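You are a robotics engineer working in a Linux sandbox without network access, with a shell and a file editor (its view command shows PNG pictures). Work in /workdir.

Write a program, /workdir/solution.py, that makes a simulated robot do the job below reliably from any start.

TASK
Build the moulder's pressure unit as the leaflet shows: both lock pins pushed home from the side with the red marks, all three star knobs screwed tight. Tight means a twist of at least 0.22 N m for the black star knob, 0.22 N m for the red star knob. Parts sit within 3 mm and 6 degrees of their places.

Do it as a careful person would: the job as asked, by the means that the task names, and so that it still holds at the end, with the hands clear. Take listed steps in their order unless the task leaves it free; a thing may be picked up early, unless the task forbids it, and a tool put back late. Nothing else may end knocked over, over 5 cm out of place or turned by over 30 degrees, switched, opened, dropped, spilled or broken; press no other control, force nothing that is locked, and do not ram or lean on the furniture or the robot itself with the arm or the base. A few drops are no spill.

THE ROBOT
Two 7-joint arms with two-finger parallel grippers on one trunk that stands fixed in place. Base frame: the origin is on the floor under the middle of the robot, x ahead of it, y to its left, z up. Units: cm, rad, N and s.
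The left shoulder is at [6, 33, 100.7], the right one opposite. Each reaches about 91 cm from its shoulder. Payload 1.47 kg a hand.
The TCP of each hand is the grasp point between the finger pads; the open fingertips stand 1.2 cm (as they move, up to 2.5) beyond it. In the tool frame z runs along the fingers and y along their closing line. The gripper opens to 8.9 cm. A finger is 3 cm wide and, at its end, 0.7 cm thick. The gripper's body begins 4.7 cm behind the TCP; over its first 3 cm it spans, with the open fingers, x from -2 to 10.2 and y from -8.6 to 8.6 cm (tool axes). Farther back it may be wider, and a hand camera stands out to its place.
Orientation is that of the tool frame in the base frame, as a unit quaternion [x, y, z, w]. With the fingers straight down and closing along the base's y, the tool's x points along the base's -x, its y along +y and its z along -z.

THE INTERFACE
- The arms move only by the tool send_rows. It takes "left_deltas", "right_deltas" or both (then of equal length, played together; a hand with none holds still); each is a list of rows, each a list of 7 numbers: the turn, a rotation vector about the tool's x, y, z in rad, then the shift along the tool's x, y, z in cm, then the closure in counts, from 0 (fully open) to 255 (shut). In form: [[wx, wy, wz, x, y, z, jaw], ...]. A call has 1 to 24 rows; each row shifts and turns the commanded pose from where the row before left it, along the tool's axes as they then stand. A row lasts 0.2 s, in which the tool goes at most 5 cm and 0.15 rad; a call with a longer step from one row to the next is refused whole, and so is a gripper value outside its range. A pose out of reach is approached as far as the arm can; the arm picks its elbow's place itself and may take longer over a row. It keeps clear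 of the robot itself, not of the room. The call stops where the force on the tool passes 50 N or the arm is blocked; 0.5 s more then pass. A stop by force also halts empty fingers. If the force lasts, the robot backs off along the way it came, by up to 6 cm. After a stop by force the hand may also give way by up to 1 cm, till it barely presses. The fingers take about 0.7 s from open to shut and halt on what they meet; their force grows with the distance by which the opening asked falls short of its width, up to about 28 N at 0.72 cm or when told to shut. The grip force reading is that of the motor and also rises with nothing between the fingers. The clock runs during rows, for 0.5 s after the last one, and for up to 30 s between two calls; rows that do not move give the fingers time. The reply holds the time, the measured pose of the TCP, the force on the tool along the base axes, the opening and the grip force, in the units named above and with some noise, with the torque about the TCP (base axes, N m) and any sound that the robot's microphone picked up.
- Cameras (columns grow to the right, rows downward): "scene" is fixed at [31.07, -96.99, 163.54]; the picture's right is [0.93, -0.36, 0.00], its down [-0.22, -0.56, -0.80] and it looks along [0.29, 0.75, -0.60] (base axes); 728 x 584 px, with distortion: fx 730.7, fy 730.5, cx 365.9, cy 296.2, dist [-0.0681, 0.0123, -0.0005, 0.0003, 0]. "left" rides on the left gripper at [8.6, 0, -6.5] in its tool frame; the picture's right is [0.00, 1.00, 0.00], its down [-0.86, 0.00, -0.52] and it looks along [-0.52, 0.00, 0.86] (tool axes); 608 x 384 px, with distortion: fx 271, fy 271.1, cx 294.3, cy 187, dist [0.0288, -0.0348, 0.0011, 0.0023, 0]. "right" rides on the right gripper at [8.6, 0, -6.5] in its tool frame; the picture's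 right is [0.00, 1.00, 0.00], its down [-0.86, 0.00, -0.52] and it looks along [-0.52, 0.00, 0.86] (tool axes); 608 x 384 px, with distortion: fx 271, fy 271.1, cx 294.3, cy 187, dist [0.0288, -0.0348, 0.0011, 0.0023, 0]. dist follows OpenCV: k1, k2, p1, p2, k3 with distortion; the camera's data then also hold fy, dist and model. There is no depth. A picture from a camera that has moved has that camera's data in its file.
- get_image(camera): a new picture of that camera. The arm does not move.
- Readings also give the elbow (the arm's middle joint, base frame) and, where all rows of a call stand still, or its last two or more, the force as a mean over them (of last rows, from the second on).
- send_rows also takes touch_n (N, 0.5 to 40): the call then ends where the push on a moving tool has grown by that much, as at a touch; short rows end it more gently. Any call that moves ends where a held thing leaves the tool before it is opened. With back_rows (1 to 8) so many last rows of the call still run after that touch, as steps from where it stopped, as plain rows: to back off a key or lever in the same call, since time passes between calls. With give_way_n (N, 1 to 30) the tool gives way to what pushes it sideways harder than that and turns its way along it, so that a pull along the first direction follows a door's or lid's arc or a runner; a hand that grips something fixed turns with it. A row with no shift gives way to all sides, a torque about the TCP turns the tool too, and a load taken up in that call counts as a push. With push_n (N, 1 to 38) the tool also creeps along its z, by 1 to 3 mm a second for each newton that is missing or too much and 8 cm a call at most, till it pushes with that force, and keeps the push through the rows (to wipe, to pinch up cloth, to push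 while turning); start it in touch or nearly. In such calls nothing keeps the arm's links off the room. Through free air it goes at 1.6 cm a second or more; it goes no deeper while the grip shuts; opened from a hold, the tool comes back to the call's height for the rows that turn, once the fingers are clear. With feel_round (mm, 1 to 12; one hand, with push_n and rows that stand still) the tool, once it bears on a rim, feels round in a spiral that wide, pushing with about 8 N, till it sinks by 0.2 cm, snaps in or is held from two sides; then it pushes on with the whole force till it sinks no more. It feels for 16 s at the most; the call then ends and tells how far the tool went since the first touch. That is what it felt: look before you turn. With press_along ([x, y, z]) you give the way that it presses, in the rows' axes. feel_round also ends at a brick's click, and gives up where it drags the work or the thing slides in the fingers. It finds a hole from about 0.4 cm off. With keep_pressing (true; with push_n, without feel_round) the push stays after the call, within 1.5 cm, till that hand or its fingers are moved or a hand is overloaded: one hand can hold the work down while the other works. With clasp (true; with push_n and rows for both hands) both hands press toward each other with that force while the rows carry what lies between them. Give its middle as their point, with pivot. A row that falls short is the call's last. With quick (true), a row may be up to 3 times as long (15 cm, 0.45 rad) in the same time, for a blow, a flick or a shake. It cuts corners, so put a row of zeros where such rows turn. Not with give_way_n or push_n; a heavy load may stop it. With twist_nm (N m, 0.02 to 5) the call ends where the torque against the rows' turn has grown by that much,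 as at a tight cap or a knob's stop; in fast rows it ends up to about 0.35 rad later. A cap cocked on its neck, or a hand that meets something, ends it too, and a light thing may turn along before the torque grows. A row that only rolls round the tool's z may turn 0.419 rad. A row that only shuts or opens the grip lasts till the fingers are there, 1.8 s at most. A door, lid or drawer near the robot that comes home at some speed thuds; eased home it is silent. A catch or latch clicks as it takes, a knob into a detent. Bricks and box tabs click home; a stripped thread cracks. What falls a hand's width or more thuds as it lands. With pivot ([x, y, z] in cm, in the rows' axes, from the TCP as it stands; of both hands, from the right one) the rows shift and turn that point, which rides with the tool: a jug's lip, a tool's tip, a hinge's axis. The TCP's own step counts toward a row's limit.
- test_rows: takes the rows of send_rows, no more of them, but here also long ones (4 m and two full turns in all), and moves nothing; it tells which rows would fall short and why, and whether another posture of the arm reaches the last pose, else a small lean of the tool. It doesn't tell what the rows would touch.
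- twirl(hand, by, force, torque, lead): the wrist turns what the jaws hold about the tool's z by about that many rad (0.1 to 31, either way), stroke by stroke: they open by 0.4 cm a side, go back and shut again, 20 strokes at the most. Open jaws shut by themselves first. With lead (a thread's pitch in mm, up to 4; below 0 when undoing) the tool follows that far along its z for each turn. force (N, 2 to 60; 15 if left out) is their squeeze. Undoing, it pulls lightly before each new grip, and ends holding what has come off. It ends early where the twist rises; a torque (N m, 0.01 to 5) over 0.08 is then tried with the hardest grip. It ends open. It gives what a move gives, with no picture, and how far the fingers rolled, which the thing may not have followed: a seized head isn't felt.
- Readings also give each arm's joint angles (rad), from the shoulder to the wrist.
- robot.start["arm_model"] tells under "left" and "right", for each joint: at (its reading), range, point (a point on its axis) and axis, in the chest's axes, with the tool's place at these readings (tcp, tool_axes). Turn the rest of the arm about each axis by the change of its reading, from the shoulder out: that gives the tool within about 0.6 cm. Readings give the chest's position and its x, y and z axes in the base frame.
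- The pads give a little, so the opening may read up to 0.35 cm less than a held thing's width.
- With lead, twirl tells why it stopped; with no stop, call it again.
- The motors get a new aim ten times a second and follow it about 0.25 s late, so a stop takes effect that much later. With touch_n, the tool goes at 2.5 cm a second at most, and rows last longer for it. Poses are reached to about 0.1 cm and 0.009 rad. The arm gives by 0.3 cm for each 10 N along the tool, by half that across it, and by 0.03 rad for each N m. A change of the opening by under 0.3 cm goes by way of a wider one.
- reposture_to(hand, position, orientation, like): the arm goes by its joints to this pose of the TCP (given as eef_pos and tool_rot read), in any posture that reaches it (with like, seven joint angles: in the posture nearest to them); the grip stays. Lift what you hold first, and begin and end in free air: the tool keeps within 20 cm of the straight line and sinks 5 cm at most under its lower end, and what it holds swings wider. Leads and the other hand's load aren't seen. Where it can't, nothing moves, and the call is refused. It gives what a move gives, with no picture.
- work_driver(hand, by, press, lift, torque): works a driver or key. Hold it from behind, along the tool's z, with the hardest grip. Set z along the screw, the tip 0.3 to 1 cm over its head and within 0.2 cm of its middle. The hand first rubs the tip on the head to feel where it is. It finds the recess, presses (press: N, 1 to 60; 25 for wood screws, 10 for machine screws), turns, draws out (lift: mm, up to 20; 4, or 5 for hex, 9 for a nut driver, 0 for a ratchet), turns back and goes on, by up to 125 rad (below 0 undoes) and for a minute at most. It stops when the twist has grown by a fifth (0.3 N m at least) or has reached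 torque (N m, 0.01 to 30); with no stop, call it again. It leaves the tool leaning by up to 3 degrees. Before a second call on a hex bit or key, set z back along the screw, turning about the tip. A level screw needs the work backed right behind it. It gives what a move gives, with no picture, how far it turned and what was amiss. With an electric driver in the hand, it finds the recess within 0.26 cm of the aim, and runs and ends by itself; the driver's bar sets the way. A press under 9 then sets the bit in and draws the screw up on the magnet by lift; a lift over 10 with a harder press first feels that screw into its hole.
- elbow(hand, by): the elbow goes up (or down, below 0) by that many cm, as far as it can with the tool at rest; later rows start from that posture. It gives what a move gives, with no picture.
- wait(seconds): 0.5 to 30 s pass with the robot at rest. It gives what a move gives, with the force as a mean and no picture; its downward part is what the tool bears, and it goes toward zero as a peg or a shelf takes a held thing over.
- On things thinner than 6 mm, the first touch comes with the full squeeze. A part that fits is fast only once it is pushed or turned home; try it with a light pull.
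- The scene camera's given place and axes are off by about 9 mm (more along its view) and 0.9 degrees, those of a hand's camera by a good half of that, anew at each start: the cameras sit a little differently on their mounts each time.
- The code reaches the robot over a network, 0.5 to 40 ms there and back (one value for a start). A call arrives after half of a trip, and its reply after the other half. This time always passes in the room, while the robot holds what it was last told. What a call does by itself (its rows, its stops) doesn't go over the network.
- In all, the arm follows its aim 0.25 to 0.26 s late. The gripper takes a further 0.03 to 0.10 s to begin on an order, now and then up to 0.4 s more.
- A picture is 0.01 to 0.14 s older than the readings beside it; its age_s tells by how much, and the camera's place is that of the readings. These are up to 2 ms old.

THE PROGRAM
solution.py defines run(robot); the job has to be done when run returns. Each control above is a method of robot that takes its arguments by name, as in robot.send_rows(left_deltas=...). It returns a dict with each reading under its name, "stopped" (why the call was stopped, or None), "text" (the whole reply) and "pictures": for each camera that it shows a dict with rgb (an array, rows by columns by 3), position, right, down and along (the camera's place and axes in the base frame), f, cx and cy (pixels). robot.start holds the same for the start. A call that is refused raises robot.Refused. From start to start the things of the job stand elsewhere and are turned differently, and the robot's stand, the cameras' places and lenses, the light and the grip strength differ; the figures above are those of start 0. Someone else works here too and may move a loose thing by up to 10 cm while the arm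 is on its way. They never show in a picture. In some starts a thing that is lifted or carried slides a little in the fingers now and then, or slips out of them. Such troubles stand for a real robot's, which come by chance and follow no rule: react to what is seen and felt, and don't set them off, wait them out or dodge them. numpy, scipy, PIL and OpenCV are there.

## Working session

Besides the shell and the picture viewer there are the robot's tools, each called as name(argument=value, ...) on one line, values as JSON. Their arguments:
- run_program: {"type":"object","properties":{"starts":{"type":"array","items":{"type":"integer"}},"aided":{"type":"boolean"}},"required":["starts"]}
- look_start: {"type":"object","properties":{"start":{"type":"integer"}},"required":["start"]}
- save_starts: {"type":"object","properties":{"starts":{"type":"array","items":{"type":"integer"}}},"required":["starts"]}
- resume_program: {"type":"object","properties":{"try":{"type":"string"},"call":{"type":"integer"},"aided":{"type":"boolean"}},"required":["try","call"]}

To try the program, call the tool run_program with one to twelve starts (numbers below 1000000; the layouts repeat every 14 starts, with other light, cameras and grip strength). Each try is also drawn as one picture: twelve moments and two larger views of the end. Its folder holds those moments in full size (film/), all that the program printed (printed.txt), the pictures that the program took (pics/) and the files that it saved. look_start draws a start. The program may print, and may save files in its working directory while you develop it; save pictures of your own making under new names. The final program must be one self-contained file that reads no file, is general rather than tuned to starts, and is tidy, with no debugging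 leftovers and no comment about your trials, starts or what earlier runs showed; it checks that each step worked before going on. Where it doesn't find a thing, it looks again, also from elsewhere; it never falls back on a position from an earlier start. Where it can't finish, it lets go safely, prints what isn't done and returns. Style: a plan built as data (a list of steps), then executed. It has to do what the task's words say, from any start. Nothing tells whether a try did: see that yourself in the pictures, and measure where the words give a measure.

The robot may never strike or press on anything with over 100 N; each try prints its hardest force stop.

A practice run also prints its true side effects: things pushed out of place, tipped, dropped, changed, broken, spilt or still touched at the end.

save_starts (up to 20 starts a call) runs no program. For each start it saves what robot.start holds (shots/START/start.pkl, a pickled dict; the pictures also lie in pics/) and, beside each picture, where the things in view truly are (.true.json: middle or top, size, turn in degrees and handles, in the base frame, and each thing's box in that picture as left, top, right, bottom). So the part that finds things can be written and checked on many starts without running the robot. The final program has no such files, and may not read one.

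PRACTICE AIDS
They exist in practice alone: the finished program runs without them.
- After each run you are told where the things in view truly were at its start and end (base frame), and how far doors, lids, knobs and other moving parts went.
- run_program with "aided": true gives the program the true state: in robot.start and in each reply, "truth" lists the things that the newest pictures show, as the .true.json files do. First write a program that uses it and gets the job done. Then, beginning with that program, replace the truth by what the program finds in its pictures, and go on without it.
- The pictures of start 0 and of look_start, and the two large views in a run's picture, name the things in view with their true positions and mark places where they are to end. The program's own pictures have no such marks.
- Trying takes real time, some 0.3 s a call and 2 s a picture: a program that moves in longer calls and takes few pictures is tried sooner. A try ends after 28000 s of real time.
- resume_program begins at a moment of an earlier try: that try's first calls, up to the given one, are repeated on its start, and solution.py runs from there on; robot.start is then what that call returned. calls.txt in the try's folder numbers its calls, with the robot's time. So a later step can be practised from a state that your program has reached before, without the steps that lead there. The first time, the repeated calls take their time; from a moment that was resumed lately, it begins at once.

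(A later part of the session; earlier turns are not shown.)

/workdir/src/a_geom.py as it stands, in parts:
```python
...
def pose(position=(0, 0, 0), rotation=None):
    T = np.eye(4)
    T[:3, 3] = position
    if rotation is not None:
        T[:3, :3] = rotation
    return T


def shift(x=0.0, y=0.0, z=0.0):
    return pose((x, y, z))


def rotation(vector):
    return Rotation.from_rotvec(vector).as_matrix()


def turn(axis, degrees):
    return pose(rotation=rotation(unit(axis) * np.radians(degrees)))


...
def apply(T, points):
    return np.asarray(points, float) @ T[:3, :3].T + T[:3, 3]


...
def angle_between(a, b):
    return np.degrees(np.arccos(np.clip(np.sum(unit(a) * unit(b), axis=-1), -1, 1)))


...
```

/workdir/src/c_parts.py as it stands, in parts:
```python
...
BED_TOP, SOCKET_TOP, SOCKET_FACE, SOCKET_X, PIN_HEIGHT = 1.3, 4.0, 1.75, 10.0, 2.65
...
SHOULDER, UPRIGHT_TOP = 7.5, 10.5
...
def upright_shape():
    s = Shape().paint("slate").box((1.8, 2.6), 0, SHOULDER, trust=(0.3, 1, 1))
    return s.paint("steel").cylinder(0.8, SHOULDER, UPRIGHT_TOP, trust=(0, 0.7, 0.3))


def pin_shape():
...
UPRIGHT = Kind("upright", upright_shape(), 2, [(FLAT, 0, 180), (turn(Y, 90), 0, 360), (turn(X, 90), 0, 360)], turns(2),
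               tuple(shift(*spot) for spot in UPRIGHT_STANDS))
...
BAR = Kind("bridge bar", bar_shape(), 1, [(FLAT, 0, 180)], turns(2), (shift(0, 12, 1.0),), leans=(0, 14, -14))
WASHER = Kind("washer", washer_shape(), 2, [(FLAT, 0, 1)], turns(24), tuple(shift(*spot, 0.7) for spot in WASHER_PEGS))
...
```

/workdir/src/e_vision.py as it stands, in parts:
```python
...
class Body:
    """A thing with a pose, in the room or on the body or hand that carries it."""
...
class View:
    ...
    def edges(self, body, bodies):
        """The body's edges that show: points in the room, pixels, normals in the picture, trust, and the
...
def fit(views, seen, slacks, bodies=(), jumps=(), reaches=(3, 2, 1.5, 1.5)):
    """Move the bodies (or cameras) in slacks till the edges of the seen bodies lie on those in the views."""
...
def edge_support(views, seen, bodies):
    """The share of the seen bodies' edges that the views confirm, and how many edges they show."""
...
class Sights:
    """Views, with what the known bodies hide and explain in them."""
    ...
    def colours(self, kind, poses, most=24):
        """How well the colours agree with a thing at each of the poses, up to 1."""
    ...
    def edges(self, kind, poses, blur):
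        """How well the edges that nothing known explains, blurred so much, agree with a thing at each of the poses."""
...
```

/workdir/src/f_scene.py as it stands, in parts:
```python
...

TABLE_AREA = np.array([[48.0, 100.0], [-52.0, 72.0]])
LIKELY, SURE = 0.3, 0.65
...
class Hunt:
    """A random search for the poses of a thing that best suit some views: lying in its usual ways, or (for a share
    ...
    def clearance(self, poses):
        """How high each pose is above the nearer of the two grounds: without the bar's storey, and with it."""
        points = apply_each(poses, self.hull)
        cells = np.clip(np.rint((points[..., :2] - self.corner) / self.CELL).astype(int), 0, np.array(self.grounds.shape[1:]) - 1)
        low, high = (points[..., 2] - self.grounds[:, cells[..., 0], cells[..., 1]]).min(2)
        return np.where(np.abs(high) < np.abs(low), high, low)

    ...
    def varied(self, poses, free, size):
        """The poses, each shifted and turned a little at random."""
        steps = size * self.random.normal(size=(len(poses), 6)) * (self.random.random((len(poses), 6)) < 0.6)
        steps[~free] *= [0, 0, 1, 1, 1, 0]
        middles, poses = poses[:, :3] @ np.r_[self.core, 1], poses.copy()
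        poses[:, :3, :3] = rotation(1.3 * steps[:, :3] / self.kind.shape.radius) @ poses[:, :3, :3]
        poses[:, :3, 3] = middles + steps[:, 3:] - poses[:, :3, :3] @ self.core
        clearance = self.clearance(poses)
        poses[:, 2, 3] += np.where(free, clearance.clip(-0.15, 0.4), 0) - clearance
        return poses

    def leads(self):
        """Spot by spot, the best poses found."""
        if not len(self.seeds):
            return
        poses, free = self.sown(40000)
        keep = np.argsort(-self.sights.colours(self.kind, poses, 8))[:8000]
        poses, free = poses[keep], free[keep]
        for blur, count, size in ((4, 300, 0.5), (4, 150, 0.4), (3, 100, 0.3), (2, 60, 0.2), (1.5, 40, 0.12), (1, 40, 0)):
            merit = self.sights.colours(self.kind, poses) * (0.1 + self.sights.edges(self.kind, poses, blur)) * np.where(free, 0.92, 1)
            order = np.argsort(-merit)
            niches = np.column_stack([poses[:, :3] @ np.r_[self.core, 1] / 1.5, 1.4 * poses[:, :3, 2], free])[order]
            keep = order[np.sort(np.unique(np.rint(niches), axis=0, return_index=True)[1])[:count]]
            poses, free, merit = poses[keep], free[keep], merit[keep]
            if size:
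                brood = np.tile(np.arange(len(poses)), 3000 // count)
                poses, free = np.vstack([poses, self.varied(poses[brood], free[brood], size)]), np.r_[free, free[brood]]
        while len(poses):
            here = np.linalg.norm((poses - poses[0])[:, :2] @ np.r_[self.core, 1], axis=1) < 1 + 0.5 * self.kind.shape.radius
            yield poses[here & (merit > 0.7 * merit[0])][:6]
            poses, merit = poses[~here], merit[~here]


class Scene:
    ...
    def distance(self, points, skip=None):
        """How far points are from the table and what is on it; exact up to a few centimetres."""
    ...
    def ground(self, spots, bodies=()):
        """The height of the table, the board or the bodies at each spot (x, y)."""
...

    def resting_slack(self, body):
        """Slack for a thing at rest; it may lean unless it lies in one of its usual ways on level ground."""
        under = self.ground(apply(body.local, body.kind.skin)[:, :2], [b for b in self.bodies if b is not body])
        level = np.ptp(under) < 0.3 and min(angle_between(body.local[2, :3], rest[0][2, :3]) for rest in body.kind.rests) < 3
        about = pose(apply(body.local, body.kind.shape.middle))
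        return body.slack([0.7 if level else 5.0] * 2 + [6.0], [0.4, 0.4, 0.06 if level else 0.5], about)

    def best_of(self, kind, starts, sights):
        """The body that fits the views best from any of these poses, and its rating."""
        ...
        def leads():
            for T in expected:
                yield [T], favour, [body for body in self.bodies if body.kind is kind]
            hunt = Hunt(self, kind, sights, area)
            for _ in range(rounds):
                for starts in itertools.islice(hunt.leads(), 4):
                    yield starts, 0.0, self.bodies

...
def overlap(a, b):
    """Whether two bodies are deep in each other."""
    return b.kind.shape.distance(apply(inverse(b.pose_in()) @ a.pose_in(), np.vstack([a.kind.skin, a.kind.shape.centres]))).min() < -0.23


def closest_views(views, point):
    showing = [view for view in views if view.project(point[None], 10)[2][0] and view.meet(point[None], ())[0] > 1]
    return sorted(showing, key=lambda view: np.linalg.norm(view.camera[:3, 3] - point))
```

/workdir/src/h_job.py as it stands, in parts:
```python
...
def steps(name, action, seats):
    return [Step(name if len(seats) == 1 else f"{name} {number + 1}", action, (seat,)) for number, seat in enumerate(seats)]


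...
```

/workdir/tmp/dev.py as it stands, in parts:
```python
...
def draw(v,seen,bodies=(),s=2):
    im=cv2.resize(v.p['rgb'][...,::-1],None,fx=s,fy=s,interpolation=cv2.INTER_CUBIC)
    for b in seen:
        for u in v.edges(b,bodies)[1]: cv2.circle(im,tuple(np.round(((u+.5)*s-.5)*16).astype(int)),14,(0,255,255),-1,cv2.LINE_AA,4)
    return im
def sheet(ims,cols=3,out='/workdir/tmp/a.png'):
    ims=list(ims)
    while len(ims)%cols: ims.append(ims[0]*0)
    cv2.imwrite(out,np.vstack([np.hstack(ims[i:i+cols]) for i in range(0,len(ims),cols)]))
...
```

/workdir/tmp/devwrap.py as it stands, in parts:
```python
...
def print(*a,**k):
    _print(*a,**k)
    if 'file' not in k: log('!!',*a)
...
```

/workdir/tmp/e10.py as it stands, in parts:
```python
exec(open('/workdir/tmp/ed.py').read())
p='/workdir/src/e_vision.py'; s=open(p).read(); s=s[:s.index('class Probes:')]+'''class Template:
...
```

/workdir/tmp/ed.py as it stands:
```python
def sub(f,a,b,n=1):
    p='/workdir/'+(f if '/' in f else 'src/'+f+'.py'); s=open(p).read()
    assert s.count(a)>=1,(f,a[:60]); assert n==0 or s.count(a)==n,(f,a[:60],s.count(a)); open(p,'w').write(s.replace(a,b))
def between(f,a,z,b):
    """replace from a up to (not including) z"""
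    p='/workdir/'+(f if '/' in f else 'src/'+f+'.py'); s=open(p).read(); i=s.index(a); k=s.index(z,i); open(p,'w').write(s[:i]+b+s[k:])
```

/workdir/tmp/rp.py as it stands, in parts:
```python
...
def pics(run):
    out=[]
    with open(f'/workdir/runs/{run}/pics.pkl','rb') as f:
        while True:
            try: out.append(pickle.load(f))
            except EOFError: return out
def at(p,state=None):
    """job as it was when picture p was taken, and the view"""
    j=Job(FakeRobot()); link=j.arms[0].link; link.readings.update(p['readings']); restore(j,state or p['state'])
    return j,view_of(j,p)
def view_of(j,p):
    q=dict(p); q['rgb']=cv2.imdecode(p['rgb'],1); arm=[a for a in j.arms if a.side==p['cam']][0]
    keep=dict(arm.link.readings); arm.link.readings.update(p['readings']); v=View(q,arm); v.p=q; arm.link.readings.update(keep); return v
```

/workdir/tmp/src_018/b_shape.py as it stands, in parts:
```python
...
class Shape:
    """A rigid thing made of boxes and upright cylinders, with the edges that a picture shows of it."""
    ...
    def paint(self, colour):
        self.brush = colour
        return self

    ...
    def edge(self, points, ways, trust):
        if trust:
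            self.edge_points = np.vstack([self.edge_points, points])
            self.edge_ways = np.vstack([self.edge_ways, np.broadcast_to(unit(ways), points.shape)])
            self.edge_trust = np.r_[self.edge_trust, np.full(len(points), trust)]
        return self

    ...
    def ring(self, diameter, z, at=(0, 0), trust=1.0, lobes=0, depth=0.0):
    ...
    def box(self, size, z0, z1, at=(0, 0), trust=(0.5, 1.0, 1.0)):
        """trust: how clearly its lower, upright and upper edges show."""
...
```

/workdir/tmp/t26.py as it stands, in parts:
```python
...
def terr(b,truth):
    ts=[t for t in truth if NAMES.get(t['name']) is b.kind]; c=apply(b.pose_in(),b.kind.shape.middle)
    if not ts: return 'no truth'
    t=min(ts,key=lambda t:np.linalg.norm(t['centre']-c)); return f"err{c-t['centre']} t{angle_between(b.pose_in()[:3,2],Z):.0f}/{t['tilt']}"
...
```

```bash
cd /workdir; cat tmp/t26.py; echo ------; cat tmp/t10.py; echo ------; cat tmp/devwrap.py; echo ------; cat tmp/rp.py; echo -----; cat build.py; echo ----; cat tmp/ed.py; echo; cat tmp/dev.py
```

```text
exec(open('/workdir/tmp/rp.py').read())
def terr(b,truth):
    ts=[t for t in truth if NAMES.get(t['name']) is b.kind]; c=apply(b.pose_in(),b.kind.shape.middle)
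    if not ts: return 'no truth'
    t=min(ts,key=lambda t:np.linalg.norm(t['centre']-c)); return f"err{c-t['centre']} t{angle_between(b.pose_in()[:3,2],Z):.0f}/{t['tilt']}"
if __name__=='__main__':
  for run,ns,kind in (('017_start30',(17,18,19),BAR),('018_start30',(27,28,29),UPRIGHT),('018_start34',(20,21,22),UPRIGHT),('018_start36',(64,65,66),WASHER)):
    P=pics(run); j,v=at(P[ns[-1]]); S=j.scene; vs=[view_of(j,P[n]) for n in ns]; truth=sum((P[n]['truth'] for n in ns),[])
    t0=time.time(); si=Sights(vs,S.bodies); h=Hunt(S,kind,si,TABLE_AREA); print(run,len(h.seeds),'%.1fs'%(time.time()-t0))
    for r in range(2):
        t0=time.time()
        for starts in itertools.islice(h.leads(),3):
            b,rt=S.best_of(kind,starts,si); print('   ',r,len(starts),'%.2f'%rt,terr(Body(kind,starts[0]),truth),'->',terr(b,truth),'%.1fs'%(time.time()-t0))
------
exec(open('/workdir/tmp/dev.py').read())
OUT={}
for L in eval(sys.argv[1]):
    A,V,truth=load(RUNS[L]); S=Scene(); T0=time.time()
    vs=[v for v in V if v.tag=='survey']
    pad=S.find_pad([v for v in vs if v.arm.side=='left']); t=[t for t in truth if 'bed' in t['name']][0]
    o=f"pad {pad.local[:2,3]-t['centre'][:2]} {(yaw_of(pad.local)-t['yaw']+90)%180-90:.0f} "
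    bv=[v for v in V if v.tag in('survey','bed')]
    bed=S.calibrate(bv,pad); S.bodies.append(bed)
    o+=f"bed {against(bed,truth)[0]} {(yaw_of(bed.local)-t['yaw']+180)%360-180:.1f} sup {[round(edge_support([v for v in bv if v.arm is a and np.linalg.norm(v.camera[:3,3]-pad.local[:3,3])<42],[bed],())[0],2) for a in A.values()]} "
    S.find_board(vs); t=[t for t in truth if 'board' in t['name']][0]
    o+=f"board {S.board.local[:2,3]-t['centre'][:2]} {yaw_of(S.board.local):.1f} "
    rs=[]; old=S.search
    def search(*a,**k):
        b,r=old(*a,**k); rs.append(r); return b,r
    S.search=search; S.add_parts(vs); del S.search
    o+=f"n{len(S.bodies)} min {min(rs):.2f} "
    for b in S.bodies[1:]:
        e,tl,tt,yw=against(b,truth)
        if np.abs(e).max()>0.2 or abs(tl-tt)>2.5 or abs(yw)>1.5: o+=f"<{b.kind.name} e{e} t{tl:.0f}/{tt} y{yw:.1f}> "
    print(L,'%.0fs'%(time.time()-T0),o.replace('np.float64',''),flush=True)
    pickle.dump((S.board.local,[(b.kind.name,b.local) for b in S.bodies],{s:a.camera.local for s,a in A.items()}),open(f'/workdir/tmp/scene{L}.pkl','wb'))
------
# dev-only logging: wraps the job's methods, saves pictures and states
import pickle,time,traceback
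np.set_printoptions(precision=2,suppress=True,linewidth=200)
DEV=dict(pics=[],truth=[],calls=0,t0=time.time(),states={})
NAMES={'moulder bed':BED,'side guide':GUIDE,'bridge upright':UPRIGHT,'lock pin':PIN,'nylon washer':WASHER,'pressure plate':PLATE,'gap sleeve':SLEEVE,'bridge bar':BAR,'black star knob':BLACK_KNOB,'red star knob':RED_KNOB,'blue parts board':BOARD}
KINDS={k.name:k for k in NAMES.values()}
LOG=open('log.txt','w')
def log(*a):
    j=DEV.get('job'); t=j.arms[0].link.readings['time_s'] if j else 0
    print(f"[{DEV['calls']} {t:.0f}s]",*a,file=LOG,flush=True)
_print=print
def print(*a,**k):
    _print(*a,**k)
    if 'file' not in k: log('!!',*a)
def err(body):
    ts=[t for t in DEV['truth'] if NAMES.get(t['name']) is body.kind]
    if not ts: return ''
    T=body.pose_in(); c=apply(T,body.kind.shape.middle); t=min(ts,key=lambda t:np.linalg.norm(t['centre']-c))
    yaw='' if body.kind.round else ' y%.1f'%((yaw_of(T)-t['yaw']+90)%180-90)
    return f"err{c-t['centre']} t{angle_between(T[:3,2],Z):.0f}/{t['tilt']}{yaw}"
def snapshot(j):
    B=j.scene.bodies
    par=lambda b:None if b.parent is None else b.parent.side if isinstance(b.parent,Arm) else B.index(b.parent) if b.parent in B else None
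    seats=[s.arguments[0] if s.arguments else None for s in PLAN]
    return dict(board=j.scene.board and j.scene.board.local,bodies=[(b.kind.name,b.local,par(b)) for b in B],seated={seats.index(s):B.index(b) for s,b in j.seated.items() if b in B},
        arms={a.side:(a.camera.local,list(a.board_colours),a.jaw,a.held_width,a.aim) for a in j.arms},calls=DEV['calls'])
def restore(j,st):
    A={a.side:a for a in j.arms}; j.scene.board=None if st['board'] is None else Body(BOARD,st['board']); B=j.scene.bodies=[Body(KINDS[n],T) for n,T,_ in st['bodies']]
    for a in j.arms: a.held=None
    for b,(_,_,p) in zip(B,st['bodies']):
        b.parent=None if p is None else A[p] if isinstance(p,str) else B[p]
        if isinstance(p,str): A[p].held=b
    j.seated={PLAN[i].arguments[0]:B[k] for i,k in st['seated'].items()}
    for s,(c,bc,jaw,w,aim) in st['arms'].items(): a=A[s]; a.camera.local,a.board_colours,a.jaw,a.held_width,a.aim=c,list(bc),jaw,w,aim
def wrap(cls,name,after=None,before=None):
    f=getattr(cls,name)
    def g(self,*a,**k):
        pre=before(self,*a,**k) if before else None
        r=f(self,*a,**k)
        if after: after(self,r,pre,*a,**k)
        return r
    setattr(cls,name,g)
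def on_call(self,r,pre,control,**k):
    DEV['calls']+=1
    if control=='get_image':
        DEV['truth']=r.get('truth') or []; s=k['camera']; p=dict(r['pictures'][s]); p['rgb']=cv2.imencode('.png',p['rgb'])[1]
        p.update(cam=s,truth=DEV['truth'],readings={k:v for k,v in self.readings.items() if k.startswith(('left','right'))},state=snapshot(DEV['job']))
        with open('pics.pkl','ab') as f: pickle.dump(p,f)
        DEV['pics'].append(1)
    elif r['stopped'] and 'as was asked' not in r['stopped']: log('   stop:',r['stopped'][:150])
    for w in('thud','crack','click'):
        if w in r['text']: i=r['text'].index(w); log('   SOUND',r['text'][max(0,i-60):i+60].replace('\n',' '))
wrap(Link,'call',on_call)
pic=lambda:f"#{len(DEV['pics'])-1}"
def lean(T,arm): return "(%.0f,%.0f h%.0f)"%(*np.degrees(np.arcsin(T[2,:2].clip(-1,1))),(yaw_of(T@turn(Z,90))+90-arm.bearing(T[:3,3])+180)%360-180)
wrap(Scene,'search',lambda s,r,p,kind,*a,**k:log(f"  search {kind.name} {pic()} {r[1]:.2f}",r[0] and (r[0].local[:3,3],err(r[0]))) if len(a[0])!=8 or r[1]<0.5 else 0)
wrap(Scene,'track_unit',lambda s,r,p,v,*a,**k:log(f"  unit {pic()} {r:.2f} moved",step_of(inverse(p)@s.one(BED).local)[2:]*[57.3,1,1,1],err(s.one(BED))) if DEV.get('lastunit') is not v and not DEV.update(lastunit=v) else 0,lambda s,*a,**k:s.one(BED).local)
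def moved_by(part,p):
    d=step_of(part.kind.nearest_like(part.local,p)@inverse(p)); c=apply(part.local,part.kind.shape.middle)-apply(p,part.kind.shape.middle); return f"d{c} r{np.degrees(d[:3]).round(1)}"
wrap(Scene,'track_held',lambda s,r,p,v,part,*a:log(f"  held {pic()} {r:.2f}",moved_by(part,p),err(part),'open',v.arm.opening),lambda s,v,part,*a:part.local)
wrap(Scene,'track_placed',lambda s,r,p,v,part:log(f"  placed {pic()} {r:.2f}",moved_by(part,p),err(part)),lambda s,v,part:part.local)
wrap(Job,'pick',lambda j,r,p,c:log('  picked' if r else '  replan',c.arm.opening),lambda j,c:log(f" pick {c.part.kind.name} {c.arm.side} {c.cost:.1f} at {c.part.local[:3,3]}",lean(c.part.local@c.grip,c.arm),lean(c.goal,c.arm)))
wrap(Job,'press_in',lambda j,r,p,arm,seat,goal:log('  press_in',r,'off',(arm.tool-goal)[:3,3],'F',arm.reading('contact_force'),'M',arm.reading('moment')))
wrap(Job,'inspect',lambda j,r,p,arm,seat,out:log('  inspect out %.2f'%r) if seat.kind is PIN or abs(r-out)>.12 else 0)
wrap(Arm,'creep',lambda a,r,p,*t,**k:log('   touch' if r else '   NOtouch',k.get('touch',6),'short',(a.tool-t[-1])[:3,3],'F',a.reading('contact_force')) if r or k.get('pace')==0.15 else 0)
wrap(Arm,'creep',lambda a,r,p,*t,**k:DEV.update(creep=(t[-1],a.tool)))
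wrap(Arm,'set_opening',lambda a,r,p,o:log('   shut',a.opening,'before',step_of(inverse(DEV['creep'][0])@DEV['creep'][1])[3:],'after',step_of(inverse(DEV['creep'][0])@a.tool)*np.r_[[57]*3,1,1,1],'F',a.reading('contact_force')) if o==0 and gap(DEV['creep'][0],a.tool)[0]<1 else 0)
wrap(Arm,'twist',lambda a,r,p:DEV.setdefault('tw',[]).append(r))
wrap(Job,'tighten',lambda j,r,p,arm:log('  tighten',r,np.array(DEV.pop('tw'))))
wrap(Job,'run_down',lambda j,r,p,arm,start,t:log('  run_down',arm.side,lean(start,arm),'calls',DEV['calls']-p),lambda *a:DEV['calls'])
wrap(Job,'__init__',lambda j,r,p,robot:DEV.update(job=j))
def on_step(j,step):
    n=PLAN.index(step); log(f"== {n} {step.name} real {time.time()-DEV['t0']:.0f}"); DEV['states'][n]=snapshot(j); pickle.dump(DEV['states'],open('states.pkl','wb'))
wrap(Job,'attempt',None,on_step)
def dev_run(robot,resume=None,last=99):
    if 'arm_model' not in robot.start: robot.start['arm_model']=pickle.load(open('/workdir/shots/0/start.pkl','rb'))['arm_model']
    job=Job(robot); first=0
    if resume:
        st=pickle.load(open(f'/workdir/runs/{resume[0]}/states.pkl','rb'))[resume[1]]; restore(job,st); first=resume[1]; DEV['calls']=st['calls']
    try:
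        for step in PLAN[first:last+1]:
            if not job.attempt(step): print('Not done',step.name); break
        job.withdraw(); log('end real %.0f'%(time.time()-DEV['t0']))
    except Exception: print(traceback.format_exc())
------
import os,sys
exec(open('/workdir/tmp/dev.py').read())
KINDS={k.name:k for k in NAMES.values()}
src=open('/workdir/tmp/devwrap.py').read()
exec(src[src.index('def restore'):src.index('def wrap')])
def pics(run):
    out=[]
    with open(f'/workdir/runs/{run}/pics.pkl','rb') as f:
        while True:
            try: out.append(pickle.load(f))
            except EOFError: return out
def at(p,state=None):
    """job as it was when picture p was taken, and the view"""
    j=Job(FakeRobot()); link=j.arms[0].link; link.readings.update(p['readings']); restore(j,state or p['state'])
    return j,view_of(j,p)
def view_of(j,p):
    q=dict(p); q['rgb']=cv2.imdecode(p['rgb'],1); arm=[a for a in j.arms if a.side==p['cam']][0]
    keep=dict(arm.link.readings); arm.link.readings.update(p['readings']); v=View(q,arm); v.p=q; arm.link.readings.update(keep); return v
-----
"""python build.py            -> final solution.py
python build.py dev [args]  -> solution.py with logging"""
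import glob,sys
s=''.join(open(f).read() for f in sorted(glob.glob('/workdir/src/*.py')))
if len(sys.argv)>1:
    s+='\n\n'+open('/workdir/tmp/devwrap.py').read()+f"\ndef run(robot): dev_run(robot,{sys.argv[2] if len(sys.argv)>2 else ''})\n"
compile(s,'solution.py','exec'); open('/workdir/solution.py','w').write(s); print(len(s.splitlines()),'lines')
----
def sub(f,a,b,n=1):
    p='/workdir/'+(f if '/' in f else 'src/'+f+'.py'); s=open(p).read()
    assert s.count(a)>=1,(f,a[:60]); assert n==0 or s.count(a)==n,(f,a[:60],s.count(a)); open(p,'w').write(s.replace(a,b))
def between(f,a,z,b):
    """replace from a up to (not including) z"""
    p='/workdir/'+(f if '/' in f else 'src/'+f+'.py'); s=open(p).read(); i=s.index(a); k=s.index(z,i); open(p,'w').write(s[:i]+b+s[k:])

import pickle,sys,glob,time,os
os.environ.setdefault('OMP_NUM_THREADS','1')
for f in sorted(glob.glob('/workdir/src/*.py')): exec(compile(open(f).read(),f,'exec'))
np.set_printoptions(precision=2,suppress=True,linewidth=170)
RUNS={int(r.split('start')[1])%14:r for r in sorted(glob.glob('/workdir/runs/01[34]_start*'))}
START0=pickle.load(open('/workdir/shots/0/start.pkl','rb'))
class FakeRobot:
    start=START0
    class Refused(Exception): pass
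def arms():
    link=Link(FakeRobot()); return link,{s:Arm(link,s) for s in('left','right')}
def load(run,link=None,A=None):
    if A is None: link,A=arms()
    P=pickle.load(open(run+'/pics.pkl','rb')); V=[]
    for p in P:
        if p['cam'] not in A: V.append(None); continue
        link.readings[p['cam']+'_opening']=p['open'+p['cam']]
        link.readings[p['cam']+'_eef_pos']=np.array(p['position'])-np.column_stack([p['right'],p['down'],p['along']])@CAMERA[:3,:3].T@CAMERA[:3,3]
        v=View(p,A[p['cam']]); v.tag=p['tag']; v.p=p; V.append(v)
    truth={}
    for p in P:
        for t in p.get('truth') or []: truth[t['name'],tuple(np.round(t['centre']))]=t
    return A,V,list(truth.values())
def draw(v,seen,bodies=(),s=2):
    im=cv2.resize(v.p['rgb'][...,::-1],None,fx=s,fy=s,interpolation=cv2.INTER_CUBIC)
    for b in seen:
        for u in v.edges(b,bodies)[1]: cv2.circle(im,tuple(np.round(((u+.5)*s-.5)*16).astype(int)),14,(0,255,255),-1,cv2.LINE_AA,4)
    return im
def sheet(ims,cols=3,out='/workdir/tmp/a.png'):
    ims=list(ims)
    while len(ims)%cols: ims.append(ims[0]*0)
    cv2.imwrite(out,np.vstack([np.hstack(ims[i:i+cols]) for i in range(0,len(ims),cols)]))
NAMES={'moulder bed':BED,'side guide':GUIDE,'bridge upright':UPRIGHT,'lock pin':PIN,'nylon washer':WASHER,'pressure plate':PLATE,'gap sleeve':SLEEVE,'bridge bar':BAR,'black star knob':BLACK_KNOB,'red star knob':RED_KNOB,'blue parts board':BOARD}
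def against(body,truth):
    T=body.pose_in(); P=apply(T,body.kind.skin); c=apply(T,body.kind.shape.middle)
    ts=[t for t in truth if NAMES.get(t['name']) is body.kind]
    if not ts: return np.full(3,9.),0,0,0
    t=min(ts,key=lambda t:np.linalg.norm(t['centre']-c)); e=c-t['centre']
    tilt=angle_between(T[:3,2],Z); yaw=(yaw_of(T)-t['yaw']+90)%180-90
    if body.kind in(PIN,SLEEVE,WASHER,BLACK_KNOB,RED_KNOB): yaw=0
    return e,tilt,t['tilt'],yaw
```

```bash
cd /workdir; export OMP_NUM_THREADS=1 OPENBLAS_NUM_THREADS=1; cat > tmp/t27.py <<'E'
exec(open('/workdir/tmp/t26.py').read().split("if __name__")[0])
for run,ns,kind in (('017_start30',(17,18,19),BAR),('018_start30',(27,28,29),UPRIGHT),('018_start34',(20,21,22),UPRIGHT),('018_start36',(64,65,66),WASHER)):
    P=pics(run); j,v=at(P[ns[-1]]); S=j.scene; vs=[view_of(j,P[n]) for n in ns]; truth=sum((P[n]['truth'] for n in ns),[])
    si=Sights(vs,S.bodies); h=Hunt(S,kind,si,TABLE_AREA); print(run,len(h.seeds))
    for r in range(2):
        for starts in itertools.islice(h.leads(),4):
            b,rt=S.best_of(kind,starts,si); T=b.local[None]
            print('   ',r,'%.2f col %.2f stray %.2f'%(rt,si.colours(kind,T)[0],si.edges(kind,T,1)[0]),'clear %.2f'%h.clearance(T)[0],[o.kind.name for o in S.bodies if overlap(b,o)],b.local[:3,3],terr(b,truth))
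E
python tmp/t27.py
```

```text
017_start30 4683
    0 0.79 col 0.76 stray 0.58 clear 0.03 [] [81.2   4.47 76.  ] err[-0.01 -0.03  0.  ] t2/0
    1 0.79 col 0.78 stray 0.58 clear 0.03 [] [81.19  4.47 76.  ] err[-0.01 -0.04  0.  ] t1/0
018_start30 12457
    0 0.46 col 0.98 stray 0.28 clear 0.26 [] [76.61 12.47 83.5 ] err[16.99  2.5  -1.15] t127/0
    0 0.57 col 0.97 stray 0.21 clear -0.05 [] [62.44 13.22 76.27] err[0.09 0.02 0.02] t0/0
    0 0.72 col 1.00 stray 0.08 clear -0.64 ['bridge bar'] [80.69 18.78 76.92] err[18.21 10.82 -4.45] t89/0
    0 0.43 col 0.87 stray 0.28 clear -1.28 [] [49.46 -3.24 73.99] err[-12.66 -11.22  -6.95] t84/0
    1 0.47 col 0.96 stray 0.11 clear -0.24 ['bridge bar'] [79.41 16.58 78.5 ] err[17.85  8.47 -4.08] t102/0
    1 0.58 col 0.99 stray 0.22 clear -0.05 [] [62.52 13.25 76.28] err[0.12 0.02 0.03] t1/0
    1 0.41 col 0.77 stray 0.27 clear 0.33 [] [50.55  4.62 75.86] err[-11.67 -13.82  -5.45] t88/0
    1 0.40 col 0.83 stray 0.24 clear 0.51 [] [50.14 -4.61 75.85] err[-12.18 -12.56  -5.69] t90/0
018_start34 24168
    0 0.79 col 1.00 stray 0.39 clear 0.09 [] [79.74 21.8  77.45] err[-2.86 -0.86  0.16] t87/93
    0 0.70 col 0.93 stray 0.43 clear 0.11 [] [87.39 21.06 79.92] err[12.64 -3.35 -0.6 ] t124/93
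    0 0.63 col 1.00 stray 0.36 clear 1.01 [] [91.49 27.85 79.29] err[18.61  7.3  -0.54] t115/93
    0 0.63 col 0.97 stray 0.32 clear -0.02 [] [94.07 29.26 74.89] err[21.66  8.95 -2.72] t90/93
    1 0.84 col 1.00 stray 0.48 clear -0.03 [] [72.57 19.57 77.9 ] err[-0.02  0.02 -0.03] t94/93
    1 0.66 col 0.96 stray 0.36 clear 0.24 [] [91.15 14.34 75.81] err[12.58 -1.61 -1.43] t86/93
    1 0.65 col 1.00 stray 0.26 clear -0.01 [] [95.95 29.96 74.  ] err[18.35  8.83  1.65] t0/93
    1 0.74 col 0.96 stray 0.24 clear 0.12 [] [91.98 27.99 74.67] err[17.44  7.29  1.31] t36/93
018_start36 7686
    0 0.81 col 0.89 stray 0.59 clear -0.14 [] [75.24 -0.67 75.57] err[ 0.07 -0.05  0.12] t171/180
    0 0.56 col 0.96 stray 0.14 clear 0.13 [] [62.08 14.29 80.68] err[-13.09  15.06   5.66] t44/180
    0 0.28 col 1.00 stray 0.18 clear -0.56 ['pressure plate'] [61.33 10.37 80.36] err[-14.12  10.96   5.21] t79/180
    0 0.27 col 1.00 stray 0.20 clear -0.03 [] [61.67  6.36 80.89] err[-13.78   6.97   5.73] t80/180
    1 0.88 col 0.89 stray 0.59 clear -0.15 [] [75.29 -0.68 74.98] err[ 0.07 -0.07  0.03] t6/180
```

```bash
cd /workdir; export OMP_NUM_THREADS=1 OPENBLAS_NUM_THREADS=1; cat > tmp/t27.py <<'E'
exec(open('/workdir/tmp/t26.py').read().split("if __name__")[0])
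ims=[]
for run,ns,kind in (('018_start30',(27,28,29),UPRIGHT),('018_start34',(20,21,22),UPRIGHT),('018_start36',(64,65,66),WASHER)):
    P=pics(run); j,v=at(P[ns[-1]]); S=j.scene; vs=[view_of(j,P[n]) for n in ns]; truth=sum((P[n]['truth'] for n in ns),[])
    si=Sights(vs,S.bodies); h=Hunt(S,kind,si,TABLE_AREA); print(run,len(h.seeds)); bs=[]
    for r in range(1):
        for starts in itertools.islice(h.leads(),4):
            b,rt=S.best_of(kind,starts,si); T=b.local[None]; bs.append(b)
            print('   ',r,'%.2f col %.2f stray %.2f'%(rt,si.colours(kind,T)[0],si.edges(kind,T,1)[0]),'clear %.2f'%h.clearance(T)[0],[(round(a,2),round(c)) for a,c in (edge_support([v],[b],S.bodies) for v in vs)],b.local[:3,3],terr(b,truth))
    ims+=[draw(v,bs,S.bodies,1) for v in vs]
sheet(ims)
E
python tmp/t27.py | sed 's/np.float64//g'
```

```text
018_start30 12457
    0 0.46 col 0.98 stray 0.28 clear 0.26 [(0.0, 0), ((0.67), 77), ((0.18), 56)] [76.61 12.47 83.5 ] err[16.99  2.5  -1.15] t127/0
    0 0.57 col 0.97 stray 0.21 clear -0.05 [((0.7), 88), ((0.58), 74), ((0.46), 90)] [62.44 13.22 76.27] err[0.09 0.02 0.02] t0/0
    0 0.72 col 1.00 stray 0.08 clear -0.64 [((0.24), 48), ((0.71), 78), ((0.75), 38)] [80.69 18.78 76.92] err[18.21 10.82 -4.45] t89/0
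    0 0.43 col 0.87 stray 0.28 clear -1.28 [((0.25), 64), ((0.5), 88), ((0.38), 47)] [49.46 -3.24 73.99] err[-12.66 -11.22  -6.95] t84/0
018_start34 24168
    0 0.79 col 1.00 stray 0.39 clear 0.09 [((0.75), 79), ((0.85), 88), ((0.77), 88)] [79.74 21.8  77.45] err[-2.86 -0.86  0.16] t87/93
    0 0.70 col 0.93 stray 0.43 clear 0.11 [(0.0, 0), ((0.91), 36), ((0.73), 75)] [87.39 21.06 79.92] err[12.64 -3.35 -0.6 ] t124/93
    0 0.63 col 1.00 stray 0.36 clear 1.01 [(0.0, 0), ((0.5), 32), ((0.68), 73)] [91.49 27.85 79.29] err[18.61  7.3  -0.54] t115/93
    0 0.63 col 0.97 stray 0.32 clear -0.02 [(0.0, 0), ((0.41), 28), ((0.64), 63)] [94.07 29.26 74.89] err[21.66  8.95 -2.72] t90/93
018_start36 7686
    0 0.81 col 0.89 stray 0.59 clear -0.14 [((0.92), 46), ((0.79), 46), ((0.88), 46)] [75.24 -0.67 75.57] err[ 0.07 -0.05  0.12] t171/180
    0 0.56 col 0.96 stray 0.14 clear 0.13 [((0.57), 12), ((0.1), 4), ((0.05), 4)] [62.08 14.29 80.68] err[-13.09  15.06   5.66] t44/180
    0 0.28 col 1.00 stray 0.18 clear -0.56 [((0.44), 15), ((0.23), 47), ((0.27), 56)] [61.33 10.37 80.36] err[-14.12  10.96   5.21] t79/180
    0 0.27 col 1.00 stray 0.20 clear -0.03 [((0.42), 15), ((0.27), 57), ((0.21), 46)] [61.67  6.36 80.89] err[-13.78   6.97   5.73] t80/180
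```

View /workdir/tmp/a.png

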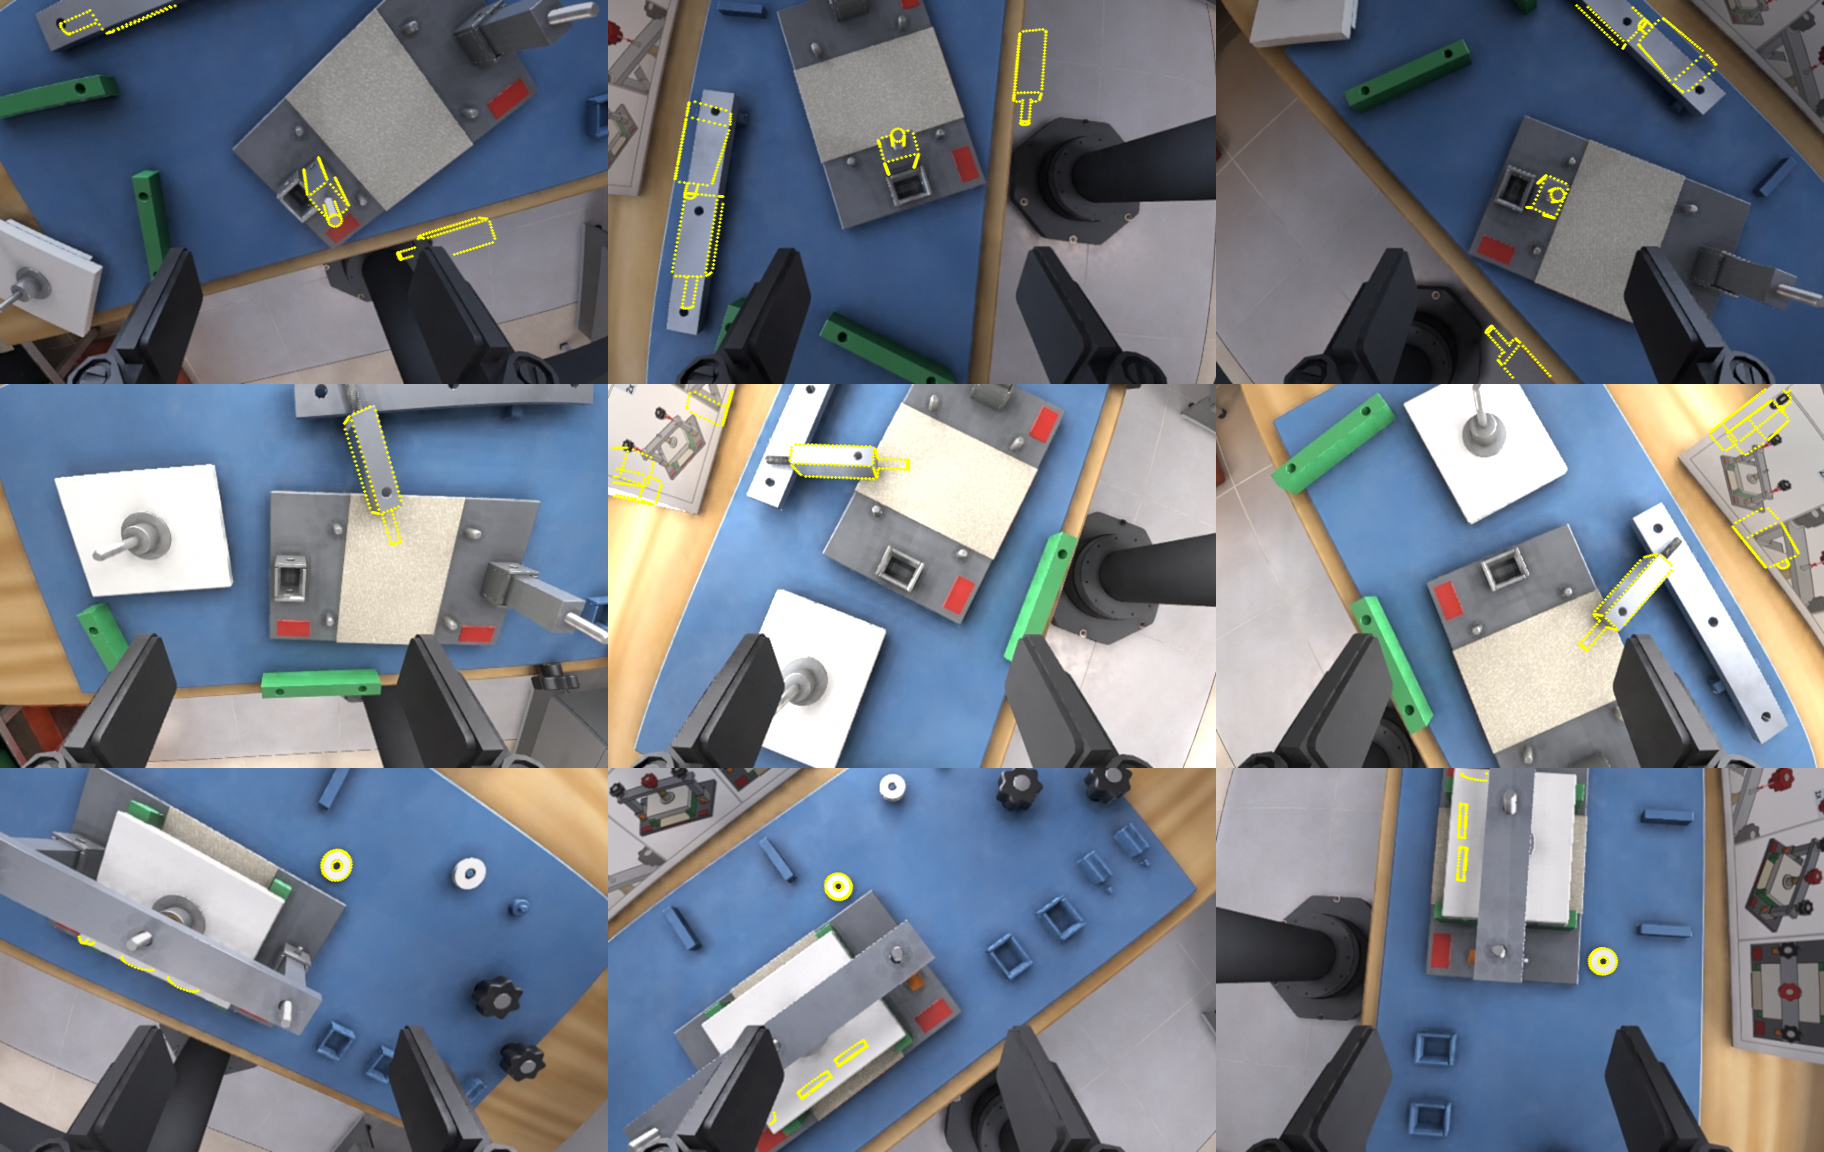

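```bash
cd /workdir; export OMP_NUM_THREADS=1 OPENBLAS_NUM_THREADS=1; cat > tmp/e11.py <<'E'
exec(open('/workdir/tmp/ed.py').read())
sub('c_parts','''    s = Shape().paint("slate").box((1.8, 2.6), 0, SHOULDER, trust=(0.3, 1, 1))
''','''    s = Shape().paint("slate").box((1.8, 2.6), 0, SHOULDER, trust=(0.3, 1, 1))
    hole, across = Shape().ring(0.66, -1.3).ring(0.66, 1.3), shift(z=PIN_HEIGHT - BED_TOP) @ turn(X, 90)
    s.edge(apply(across, hole.edge_points), hole.edge_ways @ across[:3, :3].T, 0.8)
''')
sub('f_scene','TABLE_AREA = np.array([[48.0, 100.0], [-52.0, 72.0]])','TABLE_AREA = np.array([[50.0, 88.0], [-52.0, 72.0]])')
sub('f_scene','''        """The poses, each shifted and turned a little at random."""''','''        """The poses, each shifted and turned a little at random, and a few turned end for end."""''')
sub('f_scene','''        poses[:, :3, :3] = rotation(1.3 * steps[:, :3] / self.kind.shape.radius) @ poses[:, :3, :3]
''','''        poses[:, :3, :3] = rotation(1.3 * steps[:, :3] / self.kind.shape.radius) @ poses[:, :3, :3]
        poses[free & (self.random.random(len(poses)) < 0.1), :3, 1:3] *= -1
''')
sub('f_scene','''            yield poses[here & (merit > 0.7 * merit[0])][:6]
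            poses, merit = poses[~here], merit[~here]
''','''            good = here & (merit > 0.7 * merit[0])
            yield [*poses[good & ~free][:2], *poses[good & free][:4]]
            poses, free, merit = poses[~here], free[~here], merit[~here]
''')
between('f_scene','    def resting_slack','    def search','''    def lies_flat(self, body):
        """Whether a thing lies in one of its usual ways on level ground."""
        under = self.ground(apply(body.local, body.kind.skin)[:, :2], [other for other in self.bodies if other is not body])
        return np.ptp(under) < 0.3 and min(angle_between(body.local[2, :3], rest[0][2, :3]) for rest in body.kind.rests) < 3

    def is_borne(self, body):
        """Whether a thing's weight is over the points at which it touches other things."""
        points = apply(body.local, body.kind.skin)
        touching = points[self.distance(points, body) < 0.4, :2].astype(np.float32)
        weight = apply(body.local, body.kind.shape.centres[0])[:2].tolist()
        return len(touching) > 0 and cv2.pointPolygonTest(cv2.convexHull(touching), weight, True) > -0.6

    def best_of(self, kind, starts, sights):
        """The body that fits the views best from any of these poses, and its rating."""
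        rivals = [Body(kind, T @ turn(Z, spin)) for T in starts for spin in kind.spins]
        views = closest_views(sights.views, apply(starts[0], kind.shape.middle))
        for most, jump, reaches, keep in ((2, 5 + int(kind.shape.radius), (3,), 3), (4, 4, (3, 2, 1.5, 1.5), 1)):
            ratings = {}
            for body in rivals:
                flat, about = self.lies_flat(body), pose(apply(body.local, kind.shape.middle))
                slack = body.slack([0.7, 0.7, 6], [0.4, 0.4, 0.06], about) if flat else body.slack([5, 5, 6], [0.4, 0.4, 0.5], about)
                fit(views[:most], [body], {body: slack}, self.bodies, (jump,), reaches)
                support, shown = edge_support(views[:most], [body], self.bodies)
                odds = 1 if flat else 0.92 if self.is_borne(body) else 0.7
                ratings[body] = odds * support * shown / (shown + 6) * np.sqrt(sights.colours(kind, body.local[None])[0])
            rivals = sorted(rivals, key=ratings.get, reverse=True)[:keep]
        return rivals[0], ratings[rivals[0]]

''')
E
python tmp/e11.py; sed -i 's/for r in range(1)/for r in range(2)/' tmp/t27.py; python tmp/t27.py | sed 's/np.float64//g' | cut -c1-200
```

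```text
018_start30 9783
    0 0.35 col 0.84 stray 0.23 clear -1.06 [((0.67), 78), ((0.23), 89), ((0.33), 51)] [49.49  6.19 74.48] err[-12.89 -12.26  -7.07] t91/0
    0 0.43 col 0.95 stray 0.24 clear -0.22 [((0.14), 28), ((0.68), 86), (0.0, 0)] [78.85 23.41 80.87] err[18.56 14.45 -2.98] t117/0
    0 0.36 col 0.90 stray 0.26 clear -0.13 [((0.58), 80), ((0.02), 3), (0.0, 0)] [54.93 -8.68 82.33] err[-17.61  -4.94  -3.34] t143/0
    0 0.37 col 0.87 stray 0.20 clear -0.95 [((0.59), 95), ((0.27), 80), ((0.2), 16)] [49.45 -7.72 74.53] err[-20.11   0.03  -6.92] t89/0
    1 0.49 col 0.93 stray 0.28 clear 0.14 [(0.0, 0), ((0.67), 90), ((0.42), 59)] [80.81 12.25 78.59] err[18.49  4.3  -2.9 ] t90/0
    1 0.56 col 0.98 stray 0.20 clear -0.10 [((0.63), 99), ((0.61), 99), ((0.5), 101)] [62.53 13.22 76.23] err[ 0.12  0.01 -0.02] t1/0
    1 0.45 col 0.93 stray 0.23 clear -0.29 [((0.14), 18), ((0.54), 98), ((0.12), 30)] [81.88 17.73 77.61] err[18.52  9.57 -2.88] t79/0
    1 0.36 col 0.84 stray 0.21 clear -0.92 [((0.64), 86), ((0.26), 97), ((0.24), 28)] [49.47 -6.13 74.56] err[-12.83 -14.08  -6.94] t90/0
018_start34 17289
    0 0.76 col 1.00 stray 0.45 clear -0.13 [((0.79), 86), ((0.88), 88), ((0.86), 88)] [72.59 19.59 77.92] err[-0.01  0.02 -0.06] t94/93
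    0 0.41 col 1.00 stray 0.20 clear -1.02 [((0.61), 90), ((0.92), 9), ((0.27), 89)] [49.47 34.3  74.52] err[-28.08  18.45  -3.01] t89/93
    0 0.52 col 1.00 stray 0.30 clear -0.25 [(0.0, 0), ((0.61), 89), ((0.03), 4)] [50.65 16.48 76.36] err[-14.62   3.13  -6.06] t100/0
    1 0.76 col 1.00 stray 0.45 clear -0.13 [((0.79), 86), ((0.88), 88), ((0.86), 88)] [72.59 19.58 77.92] err[-0.01  0.02 -0.06] t94/93
    1 0.40 col 1.00 stray 0.19 clear -1.05 [((0.63), 88), ((0.98), 9), ((0.28), 89)] [49.43 34.75 74.49] err[-28.14  18.9   -3.07] t90/93
018_start36 3319
    0 0.79 col 0.91 stray 0.59 clear -0.06 [((0.96), 58), ((0.91), 58), ((0.92), 58)] [75.26 -0.64 75.  ] err[ 0.05 -0.05  0.05] t2/180
    1 0.43 col 0.70 stray 0.53 clear -0.78 [((0.62), 46), ((0.53), 46), ((0.59), 46)] [75.27 -0.67 75.45] err[-0.03  0.06  0.06] t138/180
    1 0.43 col 0.65 stray 0.01 clear 0.12 [((0.86), 13), ((0.04), 2), ((0.05), 7)] [62.2  14.45 80.88] err[-13.    15.27   5.81] t59/180
    1 0.23 col 1.00 stray 0.18 clear -0.28 [((0.45), 16), ((0.22), 48), ((0.24), 51)] [61.44 12.48 80.62] err[-14.    13.09   5.48] t75/180
    1 0.25 col 0.71 stray 0.10 clear -0.22 [((0.29), 51), ((0.22), 46), ((0.51), 49)] [60.09  6.19 80.82] err[-14.87   6.78   5.55] t106/180
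```

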